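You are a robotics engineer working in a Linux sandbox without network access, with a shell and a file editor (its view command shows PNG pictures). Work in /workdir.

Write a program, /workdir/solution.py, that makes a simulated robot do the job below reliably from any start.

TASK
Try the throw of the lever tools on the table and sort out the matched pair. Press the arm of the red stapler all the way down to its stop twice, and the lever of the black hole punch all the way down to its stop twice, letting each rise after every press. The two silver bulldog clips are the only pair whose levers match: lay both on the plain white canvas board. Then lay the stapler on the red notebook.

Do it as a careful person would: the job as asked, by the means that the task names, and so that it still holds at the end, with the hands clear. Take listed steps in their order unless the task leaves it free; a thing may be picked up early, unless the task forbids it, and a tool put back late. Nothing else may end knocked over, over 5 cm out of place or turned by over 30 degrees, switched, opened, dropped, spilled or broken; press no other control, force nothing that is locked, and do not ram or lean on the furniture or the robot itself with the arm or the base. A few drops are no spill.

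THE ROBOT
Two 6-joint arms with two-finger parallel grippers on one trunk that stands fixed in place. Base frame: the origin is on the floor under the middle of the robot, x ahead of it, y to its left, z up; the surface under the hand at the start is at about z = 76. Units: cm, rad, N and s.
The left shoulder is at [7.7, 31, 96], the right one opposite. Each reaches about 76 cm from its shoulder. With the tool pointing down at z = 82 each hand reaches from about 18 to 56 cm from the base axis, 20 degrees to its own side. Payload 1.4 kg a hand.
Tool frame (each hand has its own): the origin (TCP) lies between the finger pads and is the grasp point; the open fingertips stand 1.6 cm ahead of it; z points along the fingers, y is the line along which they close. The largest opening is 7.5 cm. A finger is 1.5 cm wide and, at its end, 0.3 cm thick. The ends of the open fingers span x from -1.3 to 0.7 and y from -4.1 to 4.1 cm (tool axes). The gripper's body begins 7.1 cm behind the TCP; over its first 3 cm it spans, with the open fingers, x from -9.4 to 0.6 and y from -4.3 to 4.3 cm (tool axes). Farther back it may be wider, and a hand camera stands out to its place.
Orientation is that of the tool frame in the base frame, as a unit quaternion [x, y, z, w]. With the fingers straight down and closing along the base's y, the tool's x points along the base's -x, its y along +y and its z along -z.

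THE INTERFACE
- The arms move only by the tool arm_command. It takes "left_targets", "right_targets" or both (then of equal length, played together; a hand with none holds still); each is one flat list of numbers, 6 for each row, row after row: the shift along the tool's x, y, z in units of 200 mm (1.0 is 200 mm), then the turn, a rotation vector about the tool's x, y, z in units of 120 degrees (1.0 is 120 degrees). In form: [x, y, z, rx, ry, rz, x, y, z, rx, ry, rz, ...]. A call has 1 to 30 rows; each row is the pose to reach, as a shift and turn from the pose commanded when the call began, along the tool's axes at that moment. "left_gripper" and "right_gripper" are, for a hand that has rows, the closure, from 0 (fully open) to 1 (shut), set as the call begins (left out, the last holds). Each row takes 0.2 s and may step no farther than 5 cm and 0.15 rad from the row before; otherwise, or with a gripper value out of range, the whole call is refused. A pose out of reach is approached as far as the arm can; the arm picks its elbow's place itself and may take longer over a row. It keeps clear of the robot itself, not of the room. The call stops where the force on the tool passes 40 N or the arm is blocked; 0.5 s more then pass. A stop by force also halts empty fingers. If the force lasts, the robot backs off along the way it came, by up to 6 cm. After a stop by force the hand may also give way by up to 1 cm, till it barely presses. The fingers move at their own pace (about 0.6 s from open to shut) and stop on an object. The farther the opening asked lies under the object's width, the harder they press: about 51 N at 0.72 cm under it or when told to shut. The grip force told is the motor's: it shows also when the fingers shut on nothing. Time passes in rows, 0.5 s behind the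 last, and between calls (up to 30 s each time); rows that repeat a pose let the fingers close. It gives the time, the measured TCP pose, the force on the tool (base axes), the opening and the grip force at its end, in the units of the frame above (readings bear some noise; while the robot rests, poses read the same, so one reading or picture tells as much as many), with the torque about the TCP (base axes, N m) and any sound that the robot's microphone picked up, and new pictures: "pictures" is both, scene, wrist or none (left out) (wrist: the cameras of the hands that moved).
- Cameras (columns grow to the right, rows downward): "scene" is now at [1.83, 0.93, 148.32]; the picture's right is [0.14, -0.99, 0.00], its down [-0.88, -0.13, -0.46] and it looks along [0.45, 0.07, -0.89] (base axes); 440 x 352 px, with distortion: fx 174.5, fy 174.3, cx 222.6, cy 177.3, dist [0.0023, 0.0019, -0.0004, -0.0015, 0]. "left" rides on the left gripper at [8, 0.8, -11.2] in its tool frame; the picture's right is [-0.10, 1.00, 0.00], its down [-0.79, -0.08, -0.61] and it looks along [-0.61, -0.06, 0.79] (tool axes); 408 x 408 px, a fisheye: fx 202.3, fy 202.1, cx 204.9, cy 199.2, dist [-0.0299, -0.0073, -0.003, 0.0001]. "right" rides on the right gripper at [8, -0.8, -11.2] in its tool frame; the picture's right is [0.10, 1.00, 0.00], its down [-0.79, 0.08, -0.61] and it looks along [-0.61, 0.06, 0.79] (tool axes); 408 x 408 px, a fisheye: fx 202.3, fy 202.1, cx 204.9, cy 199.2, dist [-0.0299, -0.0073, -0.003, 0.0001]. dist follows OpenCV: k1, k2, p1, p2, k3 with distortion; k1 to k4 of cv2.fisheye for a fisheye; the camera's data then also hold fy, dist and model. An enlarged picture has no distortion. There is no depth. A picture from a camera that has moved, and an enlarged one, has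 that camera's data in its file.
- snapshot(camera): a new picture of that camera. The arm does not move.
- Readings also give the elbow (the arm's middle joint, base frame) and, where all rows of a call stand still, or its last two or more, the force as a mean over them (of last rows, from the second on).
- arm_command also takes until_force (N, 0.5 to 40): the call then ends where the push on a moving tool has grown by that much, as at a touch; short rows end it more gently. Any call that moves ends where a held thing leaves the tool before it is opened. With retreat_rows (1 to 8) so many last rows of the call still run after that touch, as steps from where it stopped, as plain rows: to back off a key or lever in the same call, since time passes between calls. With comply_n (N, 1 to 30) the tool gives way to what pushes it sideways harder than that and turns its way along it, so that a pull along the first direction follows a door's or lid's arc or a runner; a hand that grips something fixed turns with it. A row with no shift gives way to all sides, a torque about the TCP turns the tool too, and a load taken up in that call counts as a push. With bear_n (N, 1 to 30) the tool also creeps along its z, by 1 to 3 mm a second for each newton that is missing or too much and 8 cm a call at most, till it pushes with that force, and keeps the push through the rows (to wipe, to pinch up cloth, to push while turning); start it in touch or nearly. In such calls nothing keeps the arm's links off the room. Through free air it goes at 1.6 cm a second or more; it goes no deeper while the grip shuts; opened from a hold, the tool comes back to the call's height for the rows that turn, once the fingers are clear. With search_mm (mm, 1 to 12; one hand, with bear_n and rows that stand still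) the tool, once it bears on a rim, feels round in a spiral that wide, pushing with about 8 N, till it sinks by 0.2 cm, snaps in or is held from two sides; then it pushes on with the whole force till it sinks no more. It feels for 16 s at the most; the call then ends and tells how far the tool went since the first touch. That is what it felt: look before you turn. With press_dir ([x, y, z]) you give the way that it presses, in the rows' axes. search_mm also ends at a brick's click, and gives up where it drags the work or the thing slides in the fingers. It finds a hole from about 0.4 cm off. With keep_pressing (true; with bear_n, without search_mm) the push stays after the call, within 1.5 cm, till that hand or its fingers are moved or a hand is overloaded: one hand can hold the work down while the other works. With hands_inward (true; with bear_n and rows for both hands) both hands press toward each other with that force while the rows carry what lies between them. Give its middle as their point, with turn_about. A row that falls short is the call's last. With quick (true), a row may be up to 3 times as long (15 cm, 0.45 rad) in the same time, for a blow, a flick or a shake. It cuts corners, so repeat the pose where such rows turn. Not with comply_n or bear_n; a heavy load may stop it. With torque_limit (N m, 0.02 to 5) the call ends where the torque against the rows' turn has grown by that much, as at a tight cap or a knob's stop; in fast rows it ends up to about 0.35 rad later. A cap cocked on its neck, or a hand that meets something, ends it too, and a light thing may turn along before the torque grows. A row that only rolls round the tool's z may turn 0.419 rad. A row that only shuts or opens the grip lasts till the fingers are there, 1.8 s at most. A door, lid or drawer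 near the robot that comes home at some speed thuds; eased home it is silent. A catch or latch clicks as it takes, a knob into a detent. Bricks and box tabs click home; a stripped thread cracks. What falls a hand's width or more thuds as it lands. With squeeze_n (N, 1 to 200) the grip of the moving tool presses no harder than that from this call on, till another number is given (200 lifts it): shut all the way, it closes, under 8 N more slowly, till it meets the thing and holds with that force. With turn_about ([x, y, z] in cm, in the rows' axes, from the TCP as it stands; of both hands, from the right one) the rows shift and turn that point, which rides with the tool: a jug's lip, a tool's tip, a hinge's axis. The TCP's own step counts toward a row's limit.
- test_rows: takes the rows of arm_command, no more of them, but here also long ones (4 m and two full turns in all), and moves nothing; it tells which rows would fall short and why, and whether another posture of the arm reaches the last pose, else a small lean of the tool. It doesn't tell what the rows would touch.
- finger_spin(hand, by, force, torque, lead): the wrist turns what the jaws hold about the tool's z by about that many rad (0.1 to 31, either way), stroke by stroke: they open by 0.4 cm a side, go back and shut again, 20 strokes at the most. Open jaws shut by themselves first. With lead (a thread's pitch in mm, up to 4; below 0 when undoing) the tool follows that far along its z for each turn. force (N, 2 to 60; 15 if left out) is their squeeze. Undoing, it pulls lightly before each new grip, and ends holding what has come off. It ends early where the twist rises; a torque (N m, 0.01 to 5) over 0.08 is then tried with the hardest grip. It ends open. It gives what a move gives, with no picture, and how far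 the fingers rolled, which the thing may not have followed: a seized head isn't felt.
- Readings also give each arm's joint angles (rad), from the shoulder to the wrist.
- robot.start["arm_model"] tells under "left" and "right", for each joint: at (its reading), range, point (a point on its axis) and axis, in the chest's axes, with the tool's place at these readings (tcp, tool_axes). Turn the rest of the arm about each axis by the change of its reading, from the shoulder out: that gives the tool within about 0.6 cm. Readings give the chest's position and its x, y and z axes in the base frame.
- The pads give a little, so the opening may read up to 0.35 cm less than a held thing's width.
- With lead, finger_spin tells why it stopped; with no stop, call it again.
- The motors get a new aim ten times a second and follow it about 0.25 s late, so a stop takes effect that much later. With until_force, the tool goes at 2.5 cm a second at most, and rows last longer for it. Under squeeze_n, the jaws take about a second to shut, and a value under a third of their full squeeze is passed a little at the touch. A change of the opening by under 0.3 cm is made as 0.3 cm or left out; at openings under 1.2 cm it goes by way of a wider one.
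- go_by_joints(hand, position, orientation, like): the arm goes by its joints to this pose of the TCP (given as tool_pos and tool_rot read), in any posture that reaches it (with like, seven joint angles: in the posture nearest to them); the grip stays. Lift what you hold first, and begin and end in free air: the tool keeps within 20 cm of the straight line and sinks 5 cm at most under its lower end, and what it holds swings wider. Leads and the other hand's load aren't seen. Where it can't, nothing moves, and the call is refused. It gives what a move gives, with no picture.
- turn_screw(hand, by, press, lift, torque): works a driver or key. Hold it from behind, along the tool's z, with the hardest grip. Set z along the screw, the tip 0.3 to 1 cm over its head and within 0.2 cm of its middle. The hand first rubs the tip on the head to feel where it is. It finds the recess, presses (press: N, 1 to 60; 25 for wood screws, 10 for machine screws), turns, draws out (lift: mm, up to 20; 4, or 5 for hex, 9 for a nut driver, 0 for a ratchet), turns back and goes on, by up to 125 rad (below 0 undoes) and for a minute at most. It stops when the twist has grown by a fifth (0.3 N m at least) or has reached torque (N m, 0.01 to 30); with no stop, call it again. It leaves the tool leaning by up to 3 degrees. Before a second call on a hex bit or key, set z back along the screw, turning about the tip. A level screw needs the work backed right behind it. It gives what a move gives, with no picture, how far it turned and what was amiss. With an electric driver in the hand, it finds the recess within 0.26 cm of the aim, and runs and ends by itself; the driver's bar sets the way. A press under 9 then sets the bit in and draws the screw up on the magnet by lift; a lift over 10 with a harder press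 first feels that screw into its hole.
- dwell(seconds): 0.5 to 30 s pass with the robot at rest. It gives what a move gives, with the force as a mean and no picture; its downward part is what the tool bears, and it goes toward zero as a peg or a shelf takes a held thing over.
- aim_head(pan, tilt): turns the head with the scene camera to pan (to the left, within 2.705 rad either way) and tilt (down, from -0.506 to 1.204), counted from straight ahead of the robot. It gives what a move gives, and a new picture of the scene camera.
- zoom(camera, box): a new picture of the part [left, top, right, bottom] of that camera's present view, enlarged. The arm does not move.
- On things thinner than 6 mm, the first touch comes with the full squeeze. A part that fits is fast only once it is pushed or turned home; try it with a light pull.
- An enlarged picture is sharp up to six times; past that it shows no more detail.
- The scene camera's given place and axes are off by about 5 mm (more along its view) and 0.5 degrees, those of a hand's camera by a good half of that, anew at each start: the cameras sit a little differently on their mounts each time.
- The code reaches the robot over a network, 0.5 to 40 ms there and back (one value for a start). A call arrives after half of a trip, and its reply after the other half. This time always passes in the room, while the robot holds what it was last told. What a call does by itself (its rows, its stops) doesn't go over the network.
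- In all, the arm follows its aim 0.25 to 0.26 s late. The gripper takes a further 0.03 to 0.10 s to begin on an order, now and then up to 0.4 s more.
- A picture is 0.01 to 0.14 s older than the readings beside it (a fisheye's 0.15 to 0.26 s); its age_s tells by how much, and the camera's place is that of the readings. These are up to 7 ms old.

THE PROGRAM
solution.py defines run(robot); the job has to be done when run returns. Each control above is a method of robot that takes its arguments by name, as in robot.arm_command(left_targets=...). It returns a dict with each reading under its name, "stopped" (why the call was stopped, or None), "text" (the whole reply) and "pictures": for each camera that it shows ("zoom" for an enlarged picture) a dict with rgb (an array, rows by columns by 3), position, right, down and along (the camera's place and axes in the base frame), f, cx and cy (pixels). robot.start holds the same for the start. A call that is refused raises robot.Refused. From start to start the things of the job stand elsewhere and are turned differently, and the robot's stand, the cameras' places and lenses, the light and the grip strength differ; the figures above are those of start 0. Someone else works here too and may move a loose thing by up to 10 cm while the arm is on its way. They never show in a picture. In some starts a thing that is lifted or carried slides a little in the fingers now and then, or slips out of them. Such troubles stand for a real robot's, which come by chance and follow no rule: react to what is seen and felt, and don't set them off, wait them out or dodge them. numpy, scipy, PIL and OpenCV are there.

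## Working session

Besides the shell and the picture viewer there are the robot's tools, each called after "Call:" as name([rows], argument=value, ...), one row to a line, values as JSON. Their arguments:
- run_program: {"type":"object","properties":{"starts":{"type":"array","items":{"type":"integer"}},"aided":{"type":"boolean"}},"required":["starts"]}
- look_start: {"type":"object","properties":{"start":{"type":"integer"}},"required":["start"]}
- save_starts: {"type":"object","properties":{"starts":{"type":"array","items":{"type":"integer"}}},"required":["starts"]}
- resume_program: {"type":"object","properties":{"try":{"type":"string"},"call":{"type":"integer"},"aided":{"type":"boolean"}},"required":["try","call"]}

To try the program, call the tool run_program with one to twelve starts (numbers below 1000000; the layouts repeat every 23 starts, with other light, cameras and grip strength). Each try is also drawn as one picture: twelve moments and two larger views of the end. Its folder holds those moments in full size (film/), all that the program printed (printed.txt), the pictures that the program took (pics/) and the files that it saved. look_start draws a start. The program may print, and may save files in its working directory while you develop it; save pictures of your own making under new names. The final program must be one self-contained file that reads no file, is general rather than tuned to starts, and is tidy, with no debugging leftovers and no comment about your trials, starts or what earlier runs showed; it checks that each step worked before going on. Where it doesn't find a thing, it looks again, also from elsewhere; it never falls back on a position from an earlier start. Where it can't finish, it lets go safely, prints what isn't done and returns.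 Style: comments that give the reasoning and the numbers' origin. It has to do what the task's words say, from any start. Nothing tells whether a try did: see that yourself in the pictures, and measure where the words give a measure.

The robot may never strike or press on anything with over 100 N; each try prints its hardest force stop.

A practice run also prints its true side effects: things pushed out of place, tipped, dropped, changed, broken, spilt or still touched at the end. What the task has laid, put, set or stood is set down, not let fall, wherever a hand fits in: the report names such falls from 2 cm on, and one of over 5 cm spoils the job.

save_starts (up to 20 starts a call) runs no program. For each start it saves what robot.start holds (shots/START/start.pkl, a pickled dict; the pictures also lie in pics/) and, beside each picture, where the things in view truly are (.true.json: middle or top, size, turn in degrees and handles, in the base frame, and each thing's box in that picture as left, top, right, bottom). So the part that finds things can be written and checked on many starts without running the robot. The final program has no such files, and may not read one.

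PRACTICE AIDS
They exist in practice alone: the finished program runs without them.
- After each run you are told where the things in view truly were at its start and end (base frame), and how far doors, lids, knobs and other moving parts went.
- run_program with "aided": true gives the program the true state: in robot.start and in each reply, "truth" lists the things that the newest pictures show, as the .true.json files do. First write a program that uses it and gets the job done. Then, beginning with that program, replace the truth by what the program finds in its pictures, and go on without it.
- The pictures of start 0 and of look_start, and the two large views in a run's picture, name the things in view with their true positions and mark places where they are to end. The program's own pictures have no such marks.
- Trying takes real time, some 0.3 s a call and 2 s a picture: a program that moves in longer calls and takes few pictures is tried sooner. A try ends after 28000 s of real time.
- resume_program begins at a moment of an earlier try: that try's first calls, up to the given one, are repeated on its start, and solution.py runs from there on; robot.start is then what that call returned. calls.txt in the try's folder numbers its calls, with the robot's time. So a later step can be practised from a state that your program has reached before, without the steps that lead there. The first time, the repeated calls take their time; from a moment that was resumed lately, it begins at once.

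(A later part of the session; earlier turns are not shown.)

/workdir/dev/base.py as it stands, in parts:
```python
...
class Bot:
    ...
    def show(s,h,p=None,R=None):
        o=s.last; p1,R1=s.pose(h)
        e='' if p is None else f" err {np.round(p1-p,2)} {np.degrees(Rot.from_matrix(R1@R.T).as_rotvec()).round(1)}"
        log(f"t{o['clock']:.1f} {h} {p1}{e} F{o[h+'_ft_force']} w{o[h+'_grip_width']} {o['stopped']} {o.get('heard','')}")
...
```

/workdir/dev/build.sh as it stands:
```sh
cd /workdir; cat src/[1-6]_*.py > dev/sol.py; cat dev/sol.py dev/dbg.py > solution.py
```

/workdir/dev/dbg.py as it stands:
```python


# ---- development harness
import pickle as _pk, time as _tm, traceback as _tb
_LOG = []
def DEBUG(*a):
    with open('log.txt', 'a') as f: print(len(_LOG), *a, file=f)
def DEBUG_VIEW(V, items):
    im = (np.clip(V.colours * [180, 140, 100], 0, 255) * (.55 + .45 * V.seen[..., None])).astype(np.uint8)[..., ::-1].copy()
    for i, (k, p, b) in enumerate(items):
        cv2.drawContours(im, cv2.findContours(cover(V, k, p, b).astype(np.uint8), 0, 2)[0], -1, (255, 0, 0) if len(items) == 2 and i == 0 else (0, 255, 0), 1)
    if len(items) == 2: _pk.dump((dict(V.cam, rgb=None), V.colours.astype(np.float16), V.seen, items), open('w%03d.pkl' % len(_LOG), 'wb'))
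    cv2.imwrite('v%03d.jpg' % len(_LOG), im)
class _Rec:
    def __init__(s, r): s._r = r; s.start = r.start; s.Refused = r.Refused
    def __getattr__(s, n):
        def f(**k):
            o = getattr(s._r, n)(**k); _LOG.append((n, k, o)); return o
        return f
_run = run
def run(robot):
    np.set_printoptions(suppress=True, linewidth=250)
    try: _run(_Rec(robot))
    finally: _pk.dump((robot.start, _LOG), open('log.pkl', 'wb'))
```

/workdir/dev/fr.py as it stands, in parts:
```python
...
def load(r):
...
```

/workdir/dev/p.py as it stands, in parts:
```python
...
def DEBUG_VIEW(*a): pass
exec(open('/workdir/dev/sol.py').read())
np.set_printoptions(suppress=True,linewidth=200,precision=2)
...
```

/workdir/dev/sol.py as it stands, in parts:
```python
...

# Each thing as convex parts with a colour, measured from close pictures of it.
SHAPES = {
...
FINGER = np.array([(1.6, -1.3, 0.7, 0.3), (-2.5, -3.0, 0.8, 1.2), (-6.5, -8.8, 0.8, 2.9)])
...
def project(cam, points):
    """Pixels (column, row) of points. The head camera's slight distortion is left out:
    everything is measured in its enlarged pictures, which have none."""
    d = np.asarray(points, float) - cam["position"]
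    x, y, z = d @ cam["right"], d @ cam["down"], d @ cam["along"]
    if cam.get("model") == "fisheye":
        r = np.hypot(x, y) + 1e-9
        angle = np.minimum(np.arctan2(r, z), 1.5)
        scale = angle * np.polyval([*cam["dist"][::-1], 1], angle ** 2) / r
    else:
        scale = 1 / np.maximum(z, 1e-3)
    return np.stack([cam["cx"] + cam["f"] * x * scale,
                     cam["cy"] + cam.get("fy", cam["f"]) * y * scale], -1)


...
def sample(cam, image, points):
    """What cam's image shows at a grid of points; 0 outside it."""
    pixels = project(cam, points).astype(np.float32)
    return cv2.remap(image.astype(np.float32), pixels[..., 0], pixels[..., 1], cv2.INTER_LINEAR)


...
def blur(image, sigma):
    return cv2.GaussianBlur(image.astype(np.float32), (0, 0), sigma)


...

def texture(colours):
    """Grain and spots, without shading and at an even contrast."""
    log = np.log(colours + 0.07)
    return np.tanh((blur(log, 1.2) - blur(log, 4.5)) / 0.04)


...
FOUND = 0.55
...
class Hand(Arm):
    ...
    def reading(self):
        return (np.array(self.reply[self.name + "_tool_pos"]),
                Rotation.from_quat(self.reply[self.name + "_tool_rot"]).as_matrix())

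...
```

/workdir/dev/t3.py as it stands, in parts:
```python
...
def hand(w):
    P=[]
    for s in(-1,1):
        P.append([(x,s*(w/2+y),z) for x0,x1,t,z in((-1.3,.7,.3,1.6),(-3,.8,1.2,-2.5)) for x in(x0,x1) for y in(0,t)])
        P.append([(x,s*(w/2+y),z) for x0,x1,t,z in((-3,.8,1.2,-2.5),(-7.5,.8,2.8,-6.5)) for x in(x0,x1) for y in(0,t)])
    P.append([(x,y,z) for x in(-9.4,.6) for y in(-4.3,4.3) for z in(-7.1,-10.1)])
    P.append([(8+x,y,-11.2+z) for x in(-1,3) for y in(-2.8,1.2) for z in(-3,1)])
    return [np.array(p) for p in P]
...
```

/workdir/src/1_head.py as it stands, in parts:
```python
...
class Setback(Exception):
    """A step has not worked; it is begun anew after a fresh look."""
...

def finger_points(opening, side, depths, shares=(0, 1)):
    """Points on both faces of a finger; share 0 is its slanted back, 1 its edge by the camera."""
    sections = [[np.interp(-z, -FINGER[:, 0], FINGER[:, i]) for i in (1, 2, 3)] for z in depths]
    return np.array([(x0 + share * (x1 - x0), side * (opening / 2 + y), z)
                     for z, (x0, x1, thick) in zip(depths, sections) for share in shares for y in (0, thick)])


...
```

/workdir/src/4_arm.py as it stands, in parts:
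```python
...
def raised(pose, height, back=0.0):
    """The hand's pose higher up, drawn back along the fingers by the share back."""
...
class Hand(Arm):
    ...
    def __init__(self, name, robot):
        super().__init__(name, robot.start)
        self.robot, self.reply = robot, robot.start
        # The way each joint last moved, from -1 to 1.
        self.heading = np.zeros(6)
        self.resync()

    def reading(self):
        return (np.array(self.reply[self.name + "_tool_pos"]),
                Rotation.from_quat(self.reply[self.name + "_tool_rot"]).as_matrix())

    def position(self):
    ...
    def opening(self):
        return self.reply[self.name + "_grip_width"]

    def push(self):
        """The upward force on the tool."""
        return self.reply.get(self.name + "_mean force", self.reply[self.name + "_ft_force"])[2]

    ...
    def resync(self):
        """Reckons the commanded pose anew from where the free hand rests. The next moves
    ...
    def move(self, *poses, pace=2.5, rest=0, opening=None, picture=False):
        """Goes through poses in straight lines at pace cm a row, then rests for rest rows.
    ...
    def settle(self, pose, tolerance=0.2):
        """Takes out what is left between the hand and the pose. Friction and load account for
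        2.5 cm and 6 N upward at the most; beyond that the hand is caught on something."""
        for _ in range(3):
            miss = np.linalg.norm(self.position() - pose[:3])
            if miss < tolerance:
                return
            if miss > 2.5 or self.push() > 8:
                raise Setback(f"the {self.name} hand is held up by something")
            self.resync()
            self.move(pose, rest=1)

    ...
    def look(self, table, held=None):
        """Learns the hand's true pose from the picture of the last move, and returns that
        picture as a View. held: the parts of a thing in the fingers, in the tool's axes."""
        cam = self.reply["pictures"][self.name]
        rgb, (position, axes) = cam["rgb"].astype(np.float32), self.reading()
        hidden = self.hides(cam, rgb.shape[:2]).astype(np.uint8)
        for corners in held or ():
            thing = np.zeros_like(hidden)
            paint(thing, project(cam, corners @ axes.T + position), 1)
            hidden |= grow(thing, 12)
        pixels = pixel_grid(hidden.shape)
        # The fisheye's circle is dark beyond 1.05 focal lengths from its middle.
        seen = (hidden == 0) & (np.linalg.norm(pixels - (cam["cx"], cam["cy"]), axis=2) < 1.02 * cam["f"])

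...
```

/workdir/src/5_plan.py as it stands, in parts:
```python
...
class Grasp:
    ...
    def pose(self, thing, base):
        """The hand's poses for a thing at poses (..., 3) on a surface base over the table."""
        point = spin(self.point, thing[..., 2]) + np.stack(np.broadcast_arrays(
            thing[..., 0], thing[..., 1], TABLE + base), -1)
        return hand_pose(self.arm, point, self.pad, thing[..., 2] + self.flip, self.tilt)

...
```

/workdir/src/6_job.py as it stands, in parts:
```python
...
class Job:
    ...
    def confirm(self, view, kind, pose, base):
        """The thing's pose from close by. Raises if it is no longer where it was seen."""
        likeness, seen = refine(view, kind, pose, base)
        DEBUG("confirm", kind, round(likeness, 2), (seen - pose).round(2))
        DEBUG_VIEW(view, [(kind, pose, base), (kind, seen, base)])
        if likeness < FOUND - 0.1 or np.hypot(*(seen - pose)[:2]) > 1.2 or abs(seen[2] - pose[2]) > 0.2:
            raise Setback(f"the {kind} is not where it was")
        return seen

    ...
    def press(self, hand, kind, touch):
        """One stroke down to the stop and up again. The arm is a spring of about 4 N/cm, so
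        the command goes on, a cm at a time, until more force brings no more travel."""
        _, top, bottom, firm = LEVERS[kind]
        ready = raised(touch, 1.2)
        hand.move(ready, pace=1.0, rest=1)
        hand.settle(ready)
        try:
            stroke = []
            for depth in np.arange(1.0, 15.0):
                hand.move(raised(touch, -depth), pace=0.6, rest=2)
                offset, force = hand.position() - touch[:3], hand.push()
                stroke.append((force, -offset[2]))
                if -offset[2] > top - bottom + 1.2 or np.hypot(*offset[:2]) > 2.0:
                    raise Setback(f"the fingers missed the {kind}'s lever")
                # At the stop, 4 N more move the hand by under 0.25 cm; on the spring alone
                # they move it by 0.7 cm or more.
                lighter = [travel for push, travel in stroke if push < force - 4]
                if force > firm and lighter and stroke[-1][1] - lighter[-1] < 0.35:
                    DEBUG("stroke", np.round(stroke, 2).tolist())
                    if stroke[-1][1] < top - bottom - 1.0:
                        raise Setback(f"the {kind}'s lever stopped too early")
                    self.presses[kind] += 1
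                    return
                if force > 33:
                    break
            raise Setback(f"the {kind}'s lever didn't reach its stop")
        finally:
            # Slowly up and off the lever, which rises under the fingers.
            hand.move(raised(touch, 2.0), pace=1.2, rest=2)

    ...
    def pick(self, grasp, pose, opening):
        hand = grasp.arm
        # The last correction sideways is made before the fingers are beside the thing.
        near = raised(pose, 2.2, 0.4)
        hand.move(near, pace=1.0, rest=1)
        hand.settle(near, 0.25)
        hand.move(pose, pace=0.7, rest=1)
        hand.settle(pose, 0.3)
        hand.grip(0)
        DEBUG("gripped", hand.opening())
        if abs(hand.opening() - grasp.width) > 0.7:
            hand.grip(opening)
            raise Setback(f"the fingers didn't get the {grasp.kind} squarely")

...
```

View /workdir/dev/a.png

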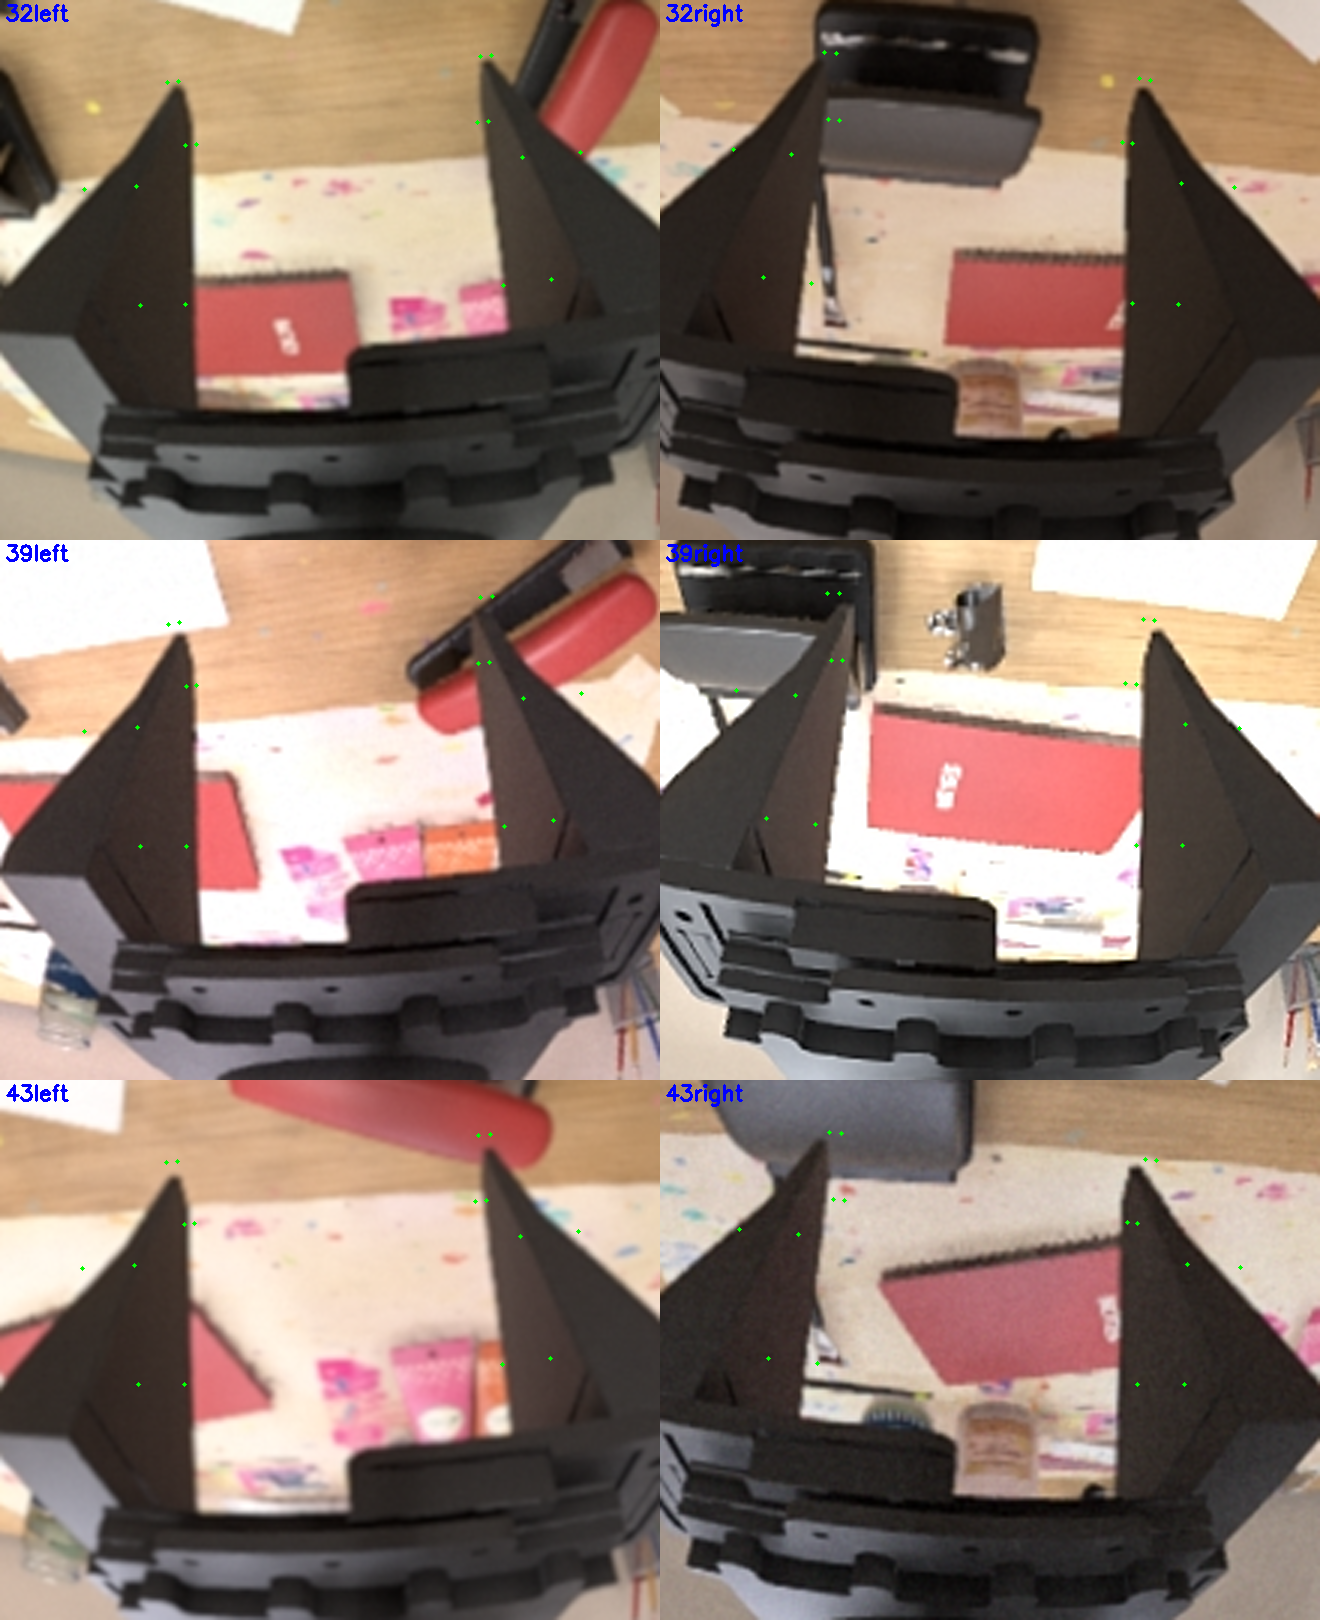

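```bash
cd /workdir; export OMP_NUM_THREADS=1; grep -v " fit " runs/014_start38/log.txt | cut -c1-200 | awk '$1>=121 && $1<=141'; ls shots | wc -l; cat > /tmp/c3.py <<'E'
import pickle,glob,ast,re,sys
def DEBUG(*a): pass
def DEBUG_VIEW(*a): pass
exec(open('/workdir/dev/sol.py').read())
np.set_printoptions(suppress=True,linewidth=200,precision=2)
pics=[]
for f in sorted(glob.glob('shots/*/start.pkl')):
    st=pickle.load(open(f,'rb'))
    for h in('left','right'):
        pics.append((st['pictures'][h],np.array(st[h+'_tool_pos']),Rotation.from_quat(st[h+'_tool_rot']).as_matrix()))
print(len(pics),np.array([(c['position']-p)@R for c,p,R in pics[::2]]).std(0),np.array([(c['position']-p)@R for c,p,R in pics[::2]]).mean(0))
def edge(x,z,y0,sign):
    o=[]
    for c,p,R in pics:
        I=blur(c['rgb'].mean(2),0.7); 
        for s in(-1,1):
            ys=y0+np.arange(-1.2,1.2,0.02); P=np.c_[0*ys+x,s*ys,0*ys+z]
            v=sample(c,I,(P@R.T+p)[None])[0]; g=sign*(v[10:]-v[:-10]); i=g.argmax()
            if g[i]>50:
                w=np.maximum(g-0.6*g[i],0)*(abs(np.arange(len(g))-i)<10); o.append((w*ys[5:-5]).sum()/w.sum())
    return len(o),round(np.median(o),3),round(np.std(o),2)
for z in (1.6,1.2,0.8,0.4,0,-1,-2,-2.5,-3,-3.5,-4,-4.5):
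    x0,x1,t=[np.interp(-z,-FINGER[:,0],FINGER[:,i]) for i in(1,2,3)]
    print(z,'inner',round(x0,2),edge(x0,z,3.75,-1),'outer',round(x1,2),round(3.75+t,2),edge(x1,z,3.75+t,1))
E
python3 /tmp/c3.py
```

```text
121 test_rows every row is in reach
121 plan stapler 2.842153296262424 right 3.6 0 [0.5 0.  4. ] 0.8 7.5 [60.68 -6.93  6.26] [[43.4, 21.1, 83.8, 1.5, 0.8], [52.2, 7.1, 83.8, 0.8, 0.8], [61.0, -6.9, 83.8, -0.0, 0.8]]
122 move right 199.7 [43.23 17.5  88.5   1.53  0.8 ] err [ 0.59 -0.04  0.34] F [-9.0, -8.9, -0.6] w 7.5 None  []
123 move right 201.4 [43.3  19.24 84.28  1.53  0.8 ] err [ 0.45 -0.17  0.53] F [-3.7, -4.6, 0.6] w 7.5 None  []
123 register right [ 0.79 -0.57  0.11 -0.87 -0.53 -0.25]
123 confirm stapler 0.69 [0.   0.   0.01]
124 move right 203.8 [43.35 20.19 81.98  1.54  0.8 ] err [-0.02  0.08 -0.09] F [-5.5, -6.3, 0.5] w 7.5 None  []
125 move right 205.3 [43.37 21.09 79.78  1.54  0.8 ] err [-0.21  0.25 -0.04] F [-5.2, -6.2, 1.3] w 7.5 None  []
126 move right 206.3 [43.37 21.09 79.78  1.54  0.8 ] err [0.09 0.04 0.05] F [-4.2, -3.9, 0.9] w 7.5 None  []
127 move right 208.0 [43.37 21.09 79.78  1.54  0.8 ] err [0.35 0.03 0.18] F [0.8, 0.9, 1.2] w 3.5 None  []
127 gripped 3.5
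128 move right 209.7 [43.37 21.09 83.78  1.54  0.8 ] err [-0.32 -0.91 -2.59] F [-0.4, 0.1, -5.4] w 3.5 None  []
129 move right 210.7 [43.37 21.09 83.78  1.54  0.8 ] err [-0.31 -0.9  -2.58] F [0.1, -0.6, -4.9] w 3.5 None  []
130 move right 211.8 [43.37 21.09 83.28  1.54  0.8 ] err [-0.36 -1.04 -2.83] F [6.4, 7.5, -3.2] w 3.5 None  []
131 move right 212.9 [43.37 21.09 82.78  1.54  0.8 ] err [-0.32 -0.9  -2.43] F [7.1, 7.3, -2.0] w 3.5 None  []
132 move right 214.1 [43.37 21.09 82.28  1.54  0.8 ] err [-0.27 -0.87 -1.99] F [3.9, 4.3, -1.3] w 3.5 None  []
133 move right 215.2 [43.37 21.09 81.78  1.54  0.8 ] err [-0.19 -0.85 -1.51] F [-0.4, -0.2, -0.5] w 3.5 None  []
134 move right 216.4 [43.37 21.09 81.28  1.54  0.8 ] err [-0.1 -0.7 -1.1] F [0.5, 0.3, -0.7] w 3.5 None  []
135 move right 217.5 [43.37 21.09 80.78  1.54  0.8 ] err [ 0.02 -0.53 -0.73] F [0.9, -0.5, 1.5] w 3.5 None  []
136 move right 218.6 [43.37 21.09 80.28  1.54  0.8 ] err [ 0.07 -0.48 -0.3 ] F [0.7, -0.6, 1.8] w 3.5 None  []
137 move right 219.8 [43.37 21.09 79.78  1.54  0.8 ] err [ 0.1  -0.41  0.09] F [-3.7, -3.8, 4.0] w 3.5 None  []
138 move right 221.3 [43.37 21.09 79.78  1.54  0.8 ] err [ 0.25 -0.26 -0.08] F [-2.7, -3.4, 1.3] w 5.2 None  []
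139 move right 222.9 [43.55 19.01 84.2   1.53  0.79] err [ 0.12  0.08 -0.67] F [6.2, 6.9, -1.3] w 5.2 None  []
139 SETBACK the right hand is held up by something
140 move right 224.0 [43.48 17.27 88.5   1.53  0.79] err [ 0.32  0.07 -0.74] F [6.2, 6.8, 0.3] w 5.2 None  []
141 move right 229.9 [ 24.   -43.    97.    -0.4    0.15] err [-0.34  0.29 -1.09] F [-2.0, 2.0, -2.1] w 7.5 None  []
40
80 [0.03 0.03 0.02] [  8.01   0.79 -11.16]
1.6 inner -1.3 (135, np.float64(3.877), np.float64(0.29)) outer 0.7 4.05 (61, np.float64(4.205), np.float64(0.33))
1.2 inner -1.47 (139, np.float64(3.851), np.float64(0.25)) outer 0.71 4.14 (109, np.float64(4.141), np.float64(0.32))
0.8 inner -1.63 (143, np.float64(3.818), np.float64(0.24)) outer 0.72 4.23 (141, np.float64(4.106), np.float64(0.35))
0.4 inner -1.8 (142, np.float64(3.779), np.float64(0.24)) outer 0.73 4.31 (148, np.float64(4.159), np.float64(0.35))
0 inner -1.96 (146, np.float64(3.766), np.float64(0.24)) outer 0.74 4.4 (152, np.float64(4.214), np.float64(0.38))
-1 inner -2.38 (151, np.float64(3.705), np.float64(0.25)) outer 0.76 4.62 (155, np.float64(4.393), np.float64(0.38))
-2 inner -2.79 (154, np.float64(3.689), np.float64(0.22)) outer 0.79 4.84 (153, np.float64(4.694), np.float64(0.38))
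-2.5 inner -3.0 (151, np.float64(3.654), np.float64(0.24)) outer 0.8 4.95 (157, np.float64(4.886), np.float64(0.35))
-3 inner -3.72 (139, np.float64(3.767), np.float64(0.24)) outer 0.8 5.16 (154, np.float64(5.093), np.float64(0.36))
-3.5 inner -4.45 (86, np.float64(3.801), np.float64(0.23)) outer 0.8 5.38 (158, np.float64(5.299), np.float64(0.37))
-4 inner -5.18 (70, np.float64(3.882), np.float64(0.27)) outer 0.8 5.59 (159, np.float64(5.492), np.float64(0.39))
-4.5 inner -5.9 (8, np.float64(4.211), np.float64(0.26)) outer 0.8 5.8 (159, np.float64(5.704), np.float64(0.36))
```

```bash
cd /workdir; export OMP_NUM_THREADS=1; python3 - <<'E'
def sub(f,a,b):
    s=open(f).read(); assert s.count(a)==1,(f,a); open(f,'w').write(s.replace(a,b))
sub('src/1_head.py','''

def finger_points(''','''# The edges that an open finger shows to the hand camera, from the mean of 80 pictures: its
# back, which faces the other finger, and its outer side.
FINGER_EDGES = (np.array([(-1.3, 3.88, 1.6), (-1.96, 3.77, 0), (-3.0, 3.66, -2.5)]),
                np.array([(0.72, 4.11, 0.8), (0.74, 4.21, 0), (0.76, 4.39, -1), (0.8, 4.89, -2.5), (0.8, 5.49, -4)]))


def finger_points(''')
sub('src/2_cam.py','''def texture(colours):''','''def mount_error(shots):
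    """How far a hand camera truly sits from its given place, in the tool's axes: the shift at
    which the edges of the open fingers, dark against the table, are where the pictures show
    them. shots: pictures, each with the tool's position and axes."""
    finger, outward = [], []
    for sign, corners in zip((-1, 1), FINGER_EDGES):
        finger += [np.linspace(a, b, 6, endpoint=False) for a, b in zip(corners, corners[1:])]
        outward += [(0, 0.12 * sign, 0)] * 6 * (len(corners) - 1)
    points, outward = (np.r_[part, part * (1, -1, 1)] for part in (np.concatenate(finger), np.array(outward)))
    best = np.zeros(3)
    for step in (0.15, 0.04):
        shifts = best + step * np.mgrid[-10:11, -7:8, -12:13].reshape(3, -1).T
        contrast = 0
        for cam, position, axes in shots:
            light = np.sqrt(blur(cam["rgb"].mean(2), 0.8))
            for sign in (1, -1):
                contrast += sign * sample(cam, light, (points + sign * outward - shifts[:, None]) @ axes.T + position)
        best = shifts[contrast.sum(1).argmax()]
    return best


def texture(colours):''')
E
sh dev/build.sh; cat > /tmp/c4.py <<'E'
import pickle,glob,ast,re,sys,time
def DEBUG(*a): pass
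def DEBUG_VIEW(*a): pass
exec(open('/workdir/dev/sol.py').read())
np.set_printoptions(suppress=True,linewidth=200,precision=2)
sc=dict(zip('1 11 5 24 32 34 37 38 39 43 45'.split(),(.82,.3,-.08,-.63,-.85,.65,.22,-.17,1.26,.57,-.42)))
def shot(o,h): return o['pictures'][h],np.array(o[h+'_tool_pos']),Rotation.from_quat(o[h+'_tool_rot']).as_matrix()
for d in sorted(glob.glob('runs/013_*')+glob.glob('runs/014_*')):
    st,lg=pickle.load(open(d+'/log.pkl','rb'))
    s_=[ast.literal_eval(l.split(' stroke ')[1])[-1][1] for l in open(d+'/log.txt') if ' stroke ' in l]
    for h,e in(('left',s_[0]-1.7),('right',s_[-1]-2.2)):
        sh=[shot(st,h)]+[shot(o,h) for n,k,o in lg if n=='arm_command' and h in o.get('pictures',{}) and o[h+'_grip_width']>7.4][:2]
        t0=time.time(); m=mount_error(sh[:2]); t0=time.time()-t0
        print(d[-7:],h[0],m,*[mount_error([s])-m for s in sh],'stroke %.2f  resid %.2f  with scale %.2f'%(e,e-m[2],e-m[2]+sc[d.split('start')[1]]*.23),'%.1fs'%t0)
E
python3 /tmp/c4.py
```

```text
_start1 l [-0.23 -0.04  0.58] [0. 0. 0.] [0.   0.   0.03] stroke -0.06  resid -0.64  with scale -0.45 0.3s
_start1 r [0.3  0.19 0.26] [-0.04  0.    0.05] [0. 0. 0.] [-0.94  0.56  1.55] stroke -0.48  resid -0.74  with scale -0.55 0.3s
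start11 l [ 0.11  0.3  -0.07] [0.   0.   0.04] [ 0.    0.   -0.07] stroke -0.55  resid -0.48  with scale -0.41 0.3s
start11 r [-0.19 -0.15  0.31] [0. 0. 0.] [0.   0.   0.04] stroke 0.06  resid -0.25  with scale -0.18 0.3s
_start5 l [-0.08 -0.04  0.5 ] [ 0.    0.   -0.07] [0.   0.   0.04] [-0.03  0.   -0.02] stroke 0.02  resid -0.48  with scale -0.50 0.3s
_start5 r [-0.07  0.26  0.21] [0. 0. 0.] [ 0.03  0.   -0.05] [-0.04 -0.03  0.09] stroke -0.05  resid -0.26  with scale -0.28 0.3s
start24 l [ 0.18 -0.23  0.28] [-0.04  0.    0.08] [ 0.05  0.01 -0.15] stroke -0.13  resid -0.41  with scale -0.55 0.3s
start24 r [ 0.08 -0.04  0.21] [ 0.   -0.04  0.  ] [ 0.    0.   -0.04] [-0.16  0.08  0.07] stroke -0.19  resid -0.40  with scale -0.54 0.3s
start32 l [ 0.07 -0.08  0.16] [0.   0.04 0.  ] [ 0.01  0.01 -0.02] [ 0.    0.04 -0.04] stroke -0.08  resid -0.24  with scale -0.44 0.3s
start32 r [-0.15  0.19  0.71] [0.   0.   0.01] [ 0.04  0.   -0.08] [-0.08  0.    0.09] stroke 0.46  resid -0.25  with scale -0.45 0.3s
start34 l [ 0.19 -0.26 -0.35] [-0.04  0.    0.08] [ 0.04  0.   -0.11] [ 0.    0.   -0.04] stroke -0.97  resid -0.62  with scale -0.47 0.3s
start34 r [-0.07  0.41  0.1 ] [ 0.03  0.   -0.05] [ 0.   -0.04 -0.04] [0.   0.   0.04] stroke -0.36  resid -0.46  with scale -0.31 0.3s
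start37 l [-0.11 -0.22  0.37] [-0.03  0.   -0.02] [0.   0.   0.03] [-0.04  0.03  0.04] stroke -0.10  resid -0.47  with scale -0.42 0.3s
start37 r [-0.15  0.    0.75] [0. 0. 0.] [0. 0. 0.] [ 0.07 -0.07 -0.1 ] stroke 0.17  resid -0.58  with scale -0.53 0.3s
start38 l [-0.3   0.15  0.41] [ 0.   -0.04  0.08] [ 0.    0.   -0.04] [0.04 0.04 0.  ] stroke 0.14  resid -0.27  with scale -0.31 0.3s
start38 r [-0.08  0.04 -0.06] [0.   0.   0.04] [ 0.01  0.   -0.03] [ 0.08 -0.15 -0.06] stroke -0.34  resid -0.28  with scale -0.32 0.3s
start39 l [ 0.49  0.04 -0.19] [ 0.    0.   -0.01] [-0.04 -0.04  0.12] [ 0.11  0.   -0.11] stroke -1.16  resid -0.97  with scale -0.68 0.3s
start39 r [ 0.15 -0.26  0.26] [ 0.04  0.   -0.08] [ 0.   -0.04  0.08] [ 0.04  0.11 -0.15] stroke -0.75  resid -1.01  with scale -0.72 0.3s
start43 l [ 0.15 -0.11  0.56] [0. 0. 0.] [0.   0.   0.04] [-0.03  0.    0.06] stroke 0.15  resid -0.41  with scale -0.28 0.3s
start43 r [0.11 0.38 0.19] [ 0.   -0.01  0.08] [0. 0. 0.] [-0.03  0.03 -0.02] stroke -0.42  resid -0.61  with scale -0.48 0.3s
start45 l [-0.15 -0.19  0.37] [-0.04  0.    0.16] [0.   0.   0.01] stroke -0.14  resid -0.51  with scale -0.61 0.3s
start45 r [0.15 0.26 0.11] [0.04 0.   0.  ] [-0.04  0.    0.01] [ 0.08  0.   -0.01] stroke -0.19  resid -0.30  with scale -0.40 0.3s
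```

```bash
cd /workdir; export OMP_NUM_THREADS=1; sed -i 's/light = np.sqrt(blur(cam\["rgb"\].mean(2), 0.8))/light = blur(cam["rgb"].mean(2), 0.8)/' src/2_cam.py; sh dev/build.sh; cat >> /tmp/c4.py <<'E'
M=[]
for f in sorted(glob.glob('shots/*/start.pkl')):
    st=pickle.load(open(f,'rb'))
    for h in('left','right'): M.append(mount_error([shot(st,h)]))
M=np.array(M); print(np.median(M,0),M.mean(0),M.std(0),abs(M).max(0)); print(M[abs(M).max(1)>0.7]); a=M@np.array([[-.61,0,.79],[.79,0,.61]]).T; print(a.mean(0),a.std(0))
E
python3 /tmp/c4.py | sed 's/\] \[.*\] stroke/] stroke/'
```

```text
_start1 l [-0.23 -0.04  0.5 ] stroke -0.06  resid -0.56  with scale -0.37 0.3s
_start1 r [0.3  0.19 0.19] stroke -0.48  resid -0.67  with scale -0.48 0.3s
start11 l [ 0.11  0.3  -0.14] stroke -0.55  resid -0.41  with scale -0.34 0.3s
start11 r [-0.19 -0.15  0.23] stroke 0.06  resid -0.17  with scale -0.10 0.3s
_start5 l [-0.08 -0.04  0.39] stroke 0.02  resid -0.37  with scale -0.39 0.3s
_start5 r [-0.07  0.26  0.14] stroke -0.05  resid -0.19  with scale -0.21 0.3s
start24 l [ 0.18 -0.23  0.21] stroke -0.13  resid -0.34  with scale -0.48 0.3s
start24 r [ 0.08 -0.04  0.1 ] stroke -0.19  resid -0.29  with scale -0.43 0.2s
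start32 l [ 0.07 -0.08  0.09] stroke -0.08  resid -0.17  with scale -0.37 0.2s
start32 r [-0.15  0.19  0.64] stroke 0.46  resid -0.18  with scale -0.38 0.2s
start34 l [ 0.19 -0.26 -0.42] stroke -0.97  resid -0.55  with scale -0.40 0.3s
start34 r [-0.08  0.41  0.01] stroke -0.36  resid -0.37  with scale -0.22 0.3s
start37 l [-0.11 -0.22  0.29] stroke -0.10  resid -0.39  with scale -0.34 0.2s
start37 r [-0.15  0.    0.68] stroke 0.17  resid -0.51  with scale -0.46 0.2s
start38 l [-0.3   0.15  0.34] stroke 0.14  resid -0.20  with scale -0.24 0.3s
start38 r [-0.08  0.04 -0.14] stroke -0.34  resid -0.20  with scale -0.24 0.3s
start39 l [ 0.49  0.04 -0.27] stroke -1.16  resid -0.89  with scale -0.60 0.3s
start39 r [ 0.19 -0.3   0.14] stroke -0.75  resid -0.89  with scale -0.60 0.3s
start43 l [ 0.15 -0.11  0.49] stroke 0.15  resid -0.34  with scale -0.21 0.3s
start43 r [0.11 0.38 0.16] stroke -0.42  resid -0.58  with scale -0.45 0.3s
start45 l [-0.19 -0.19  0.42] stroke -0.14  resid -0.56  with scale -0.66 0.3s
start45 r [0.15 0.26 0.07] stroke -0.19  resid -0.26  with scale -0.36 0.3s
[-0.07  0.05  0.14] [-0.03  0.06  0.19] [0.27 0.21 0.25] [0.82 0.6  0.86]
[[-0.41  0.11  0.86]
 [-0.82 -0.04  0.43]]
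[0.16 0.09] [0.32 0.18]
```

```bash
cd /workdir; export OMP_NUM_THREADS=1; cat > dev/ed.py <<'E'
def sub(f,a,b):
    f='/workdir/src/'+f; s=open(f).read(); assert s.count(a)==1,(f,s.count(a),a); open(f,'w').write(s.replace(a,b))
E
python3 - <<'E'
import sys; sys.path.insert(0,'dev')
from ed import sub
sub('1_head.py','''# The edges that an open finger shows to the hand camera, from the mean of 80 pictures: its
# back, which faces the other finger, and its outer side.
FINGER_EDGES = (np.array([(-1.3, 3.88, 1.6), (-1.96, 3.77, 0), (-3.0, 3.66, -2.5)]),
                np.array([(0.72, 4.11, 0.8), (0.74, 4.21, 0), (0.76, 4.39, -1), (0.8, 4.89, -2.5), (0.8, 5.49, -4)]))
''','''# The two edges that an open finger shows to the hand camera, measured in its pictures: the
# one toward the other finger, and the outer one.
FINGER_EDGES = (np.array([(-1.3, 3.88, 1.3), (-1.96, 3.77, -0.3), (-3.0, 3.66, -2.8)]),
                np.array([(0.72, 4.11, 0.5), (0.74, 4.21, -0.3), (0.76, 4.39, -1.3),
                          (0.8, 4.89, -2.8), (0.8, 5.49, -4.3)]))
''')
sub('4_arm.py','''        self.heading = np.zeros(6)
        self.resync()

    def reading''','''        self.heading = np.zeros(6)
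        self.resync()
        # Pictures of the open fingers, and the error of the camera's place that they show.
        self.shots = [(robot.start["pictures"][name], *self.reading())] * int(self.opening() > 7.4)
        self.mount = np.zeros(3)

    def reading''')
sub('4_arm.py','''        cam = self.reply["pictures"][self.name]
        rgb, (position, axes) = cam["rgb"].astype(np.float32), self.reading()
''','''        cam, (position, axes) = self.reply["pictures"][self.name], self.reading()
        if not self.sightings and self.opening() > 7.4:
            self.shots.append((cam, position, axes))
            self.mount = mount_error(self.shots)
            DEBUG("mount", self.mount.round(2))
        cam = {**cam, "position": cam["position"] + axes @ self.mount}
        rgb = cam["rgb"].astype(np.float32)
''')
sub('4_arm.py','''Friction and load account for
        2.5 cm and 6 N upward at the most;''','''Friction and load account for
        3 cm and 6 N upward at the most;''')
sub('4_arm.py','if miss > 2.5 or self.push() > 8:','if miss > 4 or self.push() > 8:')
sub('6_job.py','''        if abs(hand.opening() - grasp.width) > 0.7:
''','''        # A clip that is taken by its barrel alone is 0.7 cm narrower, and holds as well.
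        if not -0.9 < hand.opening() - grasp.width < 0.5:
''')
sub('6_job.py','''        if likeness < FOUND - 0.1 or np.hypot(*(seen - pose)[:2]) > 1.2 or abs(seen[2] - pose[2]) > 0.2:
''','''        # The held stapler hides much of the notebook, which makes that fit less sure.
        leeway = {"notebook": 2.0, "stapler": 1.6}.get(kind, 1.2)
        if likeness < FOUND - 0.13 or np.hypot(*(seen - pose)[:2]) > leeway or abs(seen[2] - pose[2]) > 0.2:
''')
sub('6_job.py','''        try:
            stroke = []
            for depth in np.arange(1.0, 15.0):
                hand.move(raised(touch, -depth), pace=0.6, rest=2)
                offset, force = hand.position() - touch[:3], hand.push()
                stroke.append((force, -offset[2]))
                if -offset[2] > top - bottom + 1.2 or np.hypot(*offset[:2]) > 2.0:
                    raise Setback(f"the fingers missed the {kind}'s lever")
''','''        stroke, home = [], False
        try:
            for depth in np.arange(1.0, 15.0):
                hand.move(raised(touch, -depth), pace=0.6, rest=2)
                offset, force = hand.position() - touch[:3], hand.push()
                stroke.append((force, -offset[2]))
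                if -offset[2] > top - bottom + 1.2 or np.hypot(*offset[:2]) > 2.0:
                    raise Setback(f"the fingers missed the {kind}'s lever")
                # A thud under the fingers is the lever on its stop, whatever comes after.
                home |= force > 5 and "thud" in str(hand.reply.get("heard"))
''')
sub('6_job.py','''                    if stroke[-1][1] < top - bottom - 1.0:
                        raise Setback(f"the {kind}'s lever stopped too early")
                    self.presses[kind] += 1
                    return
                if force > 33:
                    break
            raise Setback(f"the {kind}'s lever didn't reach its stop")
        finally:
''','''                    home |= stroke[-1][1] > top - bottom - 1.0
                    break
                if force > 33:
                    break
            if not home:
                raise Setback(f"the {kind}'s lever didn't reach its stop")
        finally:
            self.presses[kind] += int(home)
''')
E
sh dev/build.sh; grep -n "ERROR_SIZES =" -B3 src/4_arm.py; python3 - <<'E'
import pickle
st,lg=pickle.load(open('/workdir/runs/014_start39/log.pkl','rb'))
for n,k,o in lg[17:19]: print({a:b for a,b in o.items() if a in('heard','stopped','right_mean force','left_mean force')}, [l for l in o['text'].split('\n') if 'heard' in l])
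E
```

```text
17-
18-# Expected sizes of what puts the readings off: the six joints' zeros, then a shift and a
19-# turn at the tool (the hand camera's mount), then the same at the table (the head camera's).
20:ERROR_SIZES = np.repeat([0.02, 0.04, 0.5, 0.02, 0.8, 0.01], 3)
{'stopped': None, 'left_mean force': [-1.61, 0.59, 9.73], 'right_mean force': [-0.97, 1.79, -1.32], 'heard': 'thud'} ['heard: thud']
{'stopped': None, 'left_mean force': [1.82, 0.69, 14.44], 'right_mean force': [-1.28, 1.84, -1.43]} []
```

```bash
cd /workdir; python3 - <<'E'
import sys; sys.path.insert(0,'dev')
from ed import sub
sub('4_arm.py','''# turn at the tool (the hand camera's mount), then the same at the table (the head camera's).
ERROR_SIZES = np.repeat([0.02, 0.04, 0.5, 0.02, 0.8, 0.01], 3)''','''# turn at the tool, then the same at the table (from the head camera's mount).
ERROR_SIZES = np.repeat([0.02, 0.04, 0.3, 0.02, 0.8, 0.01], 3)''')
E
sh dev/build.sh
```

```text
(no output)
```

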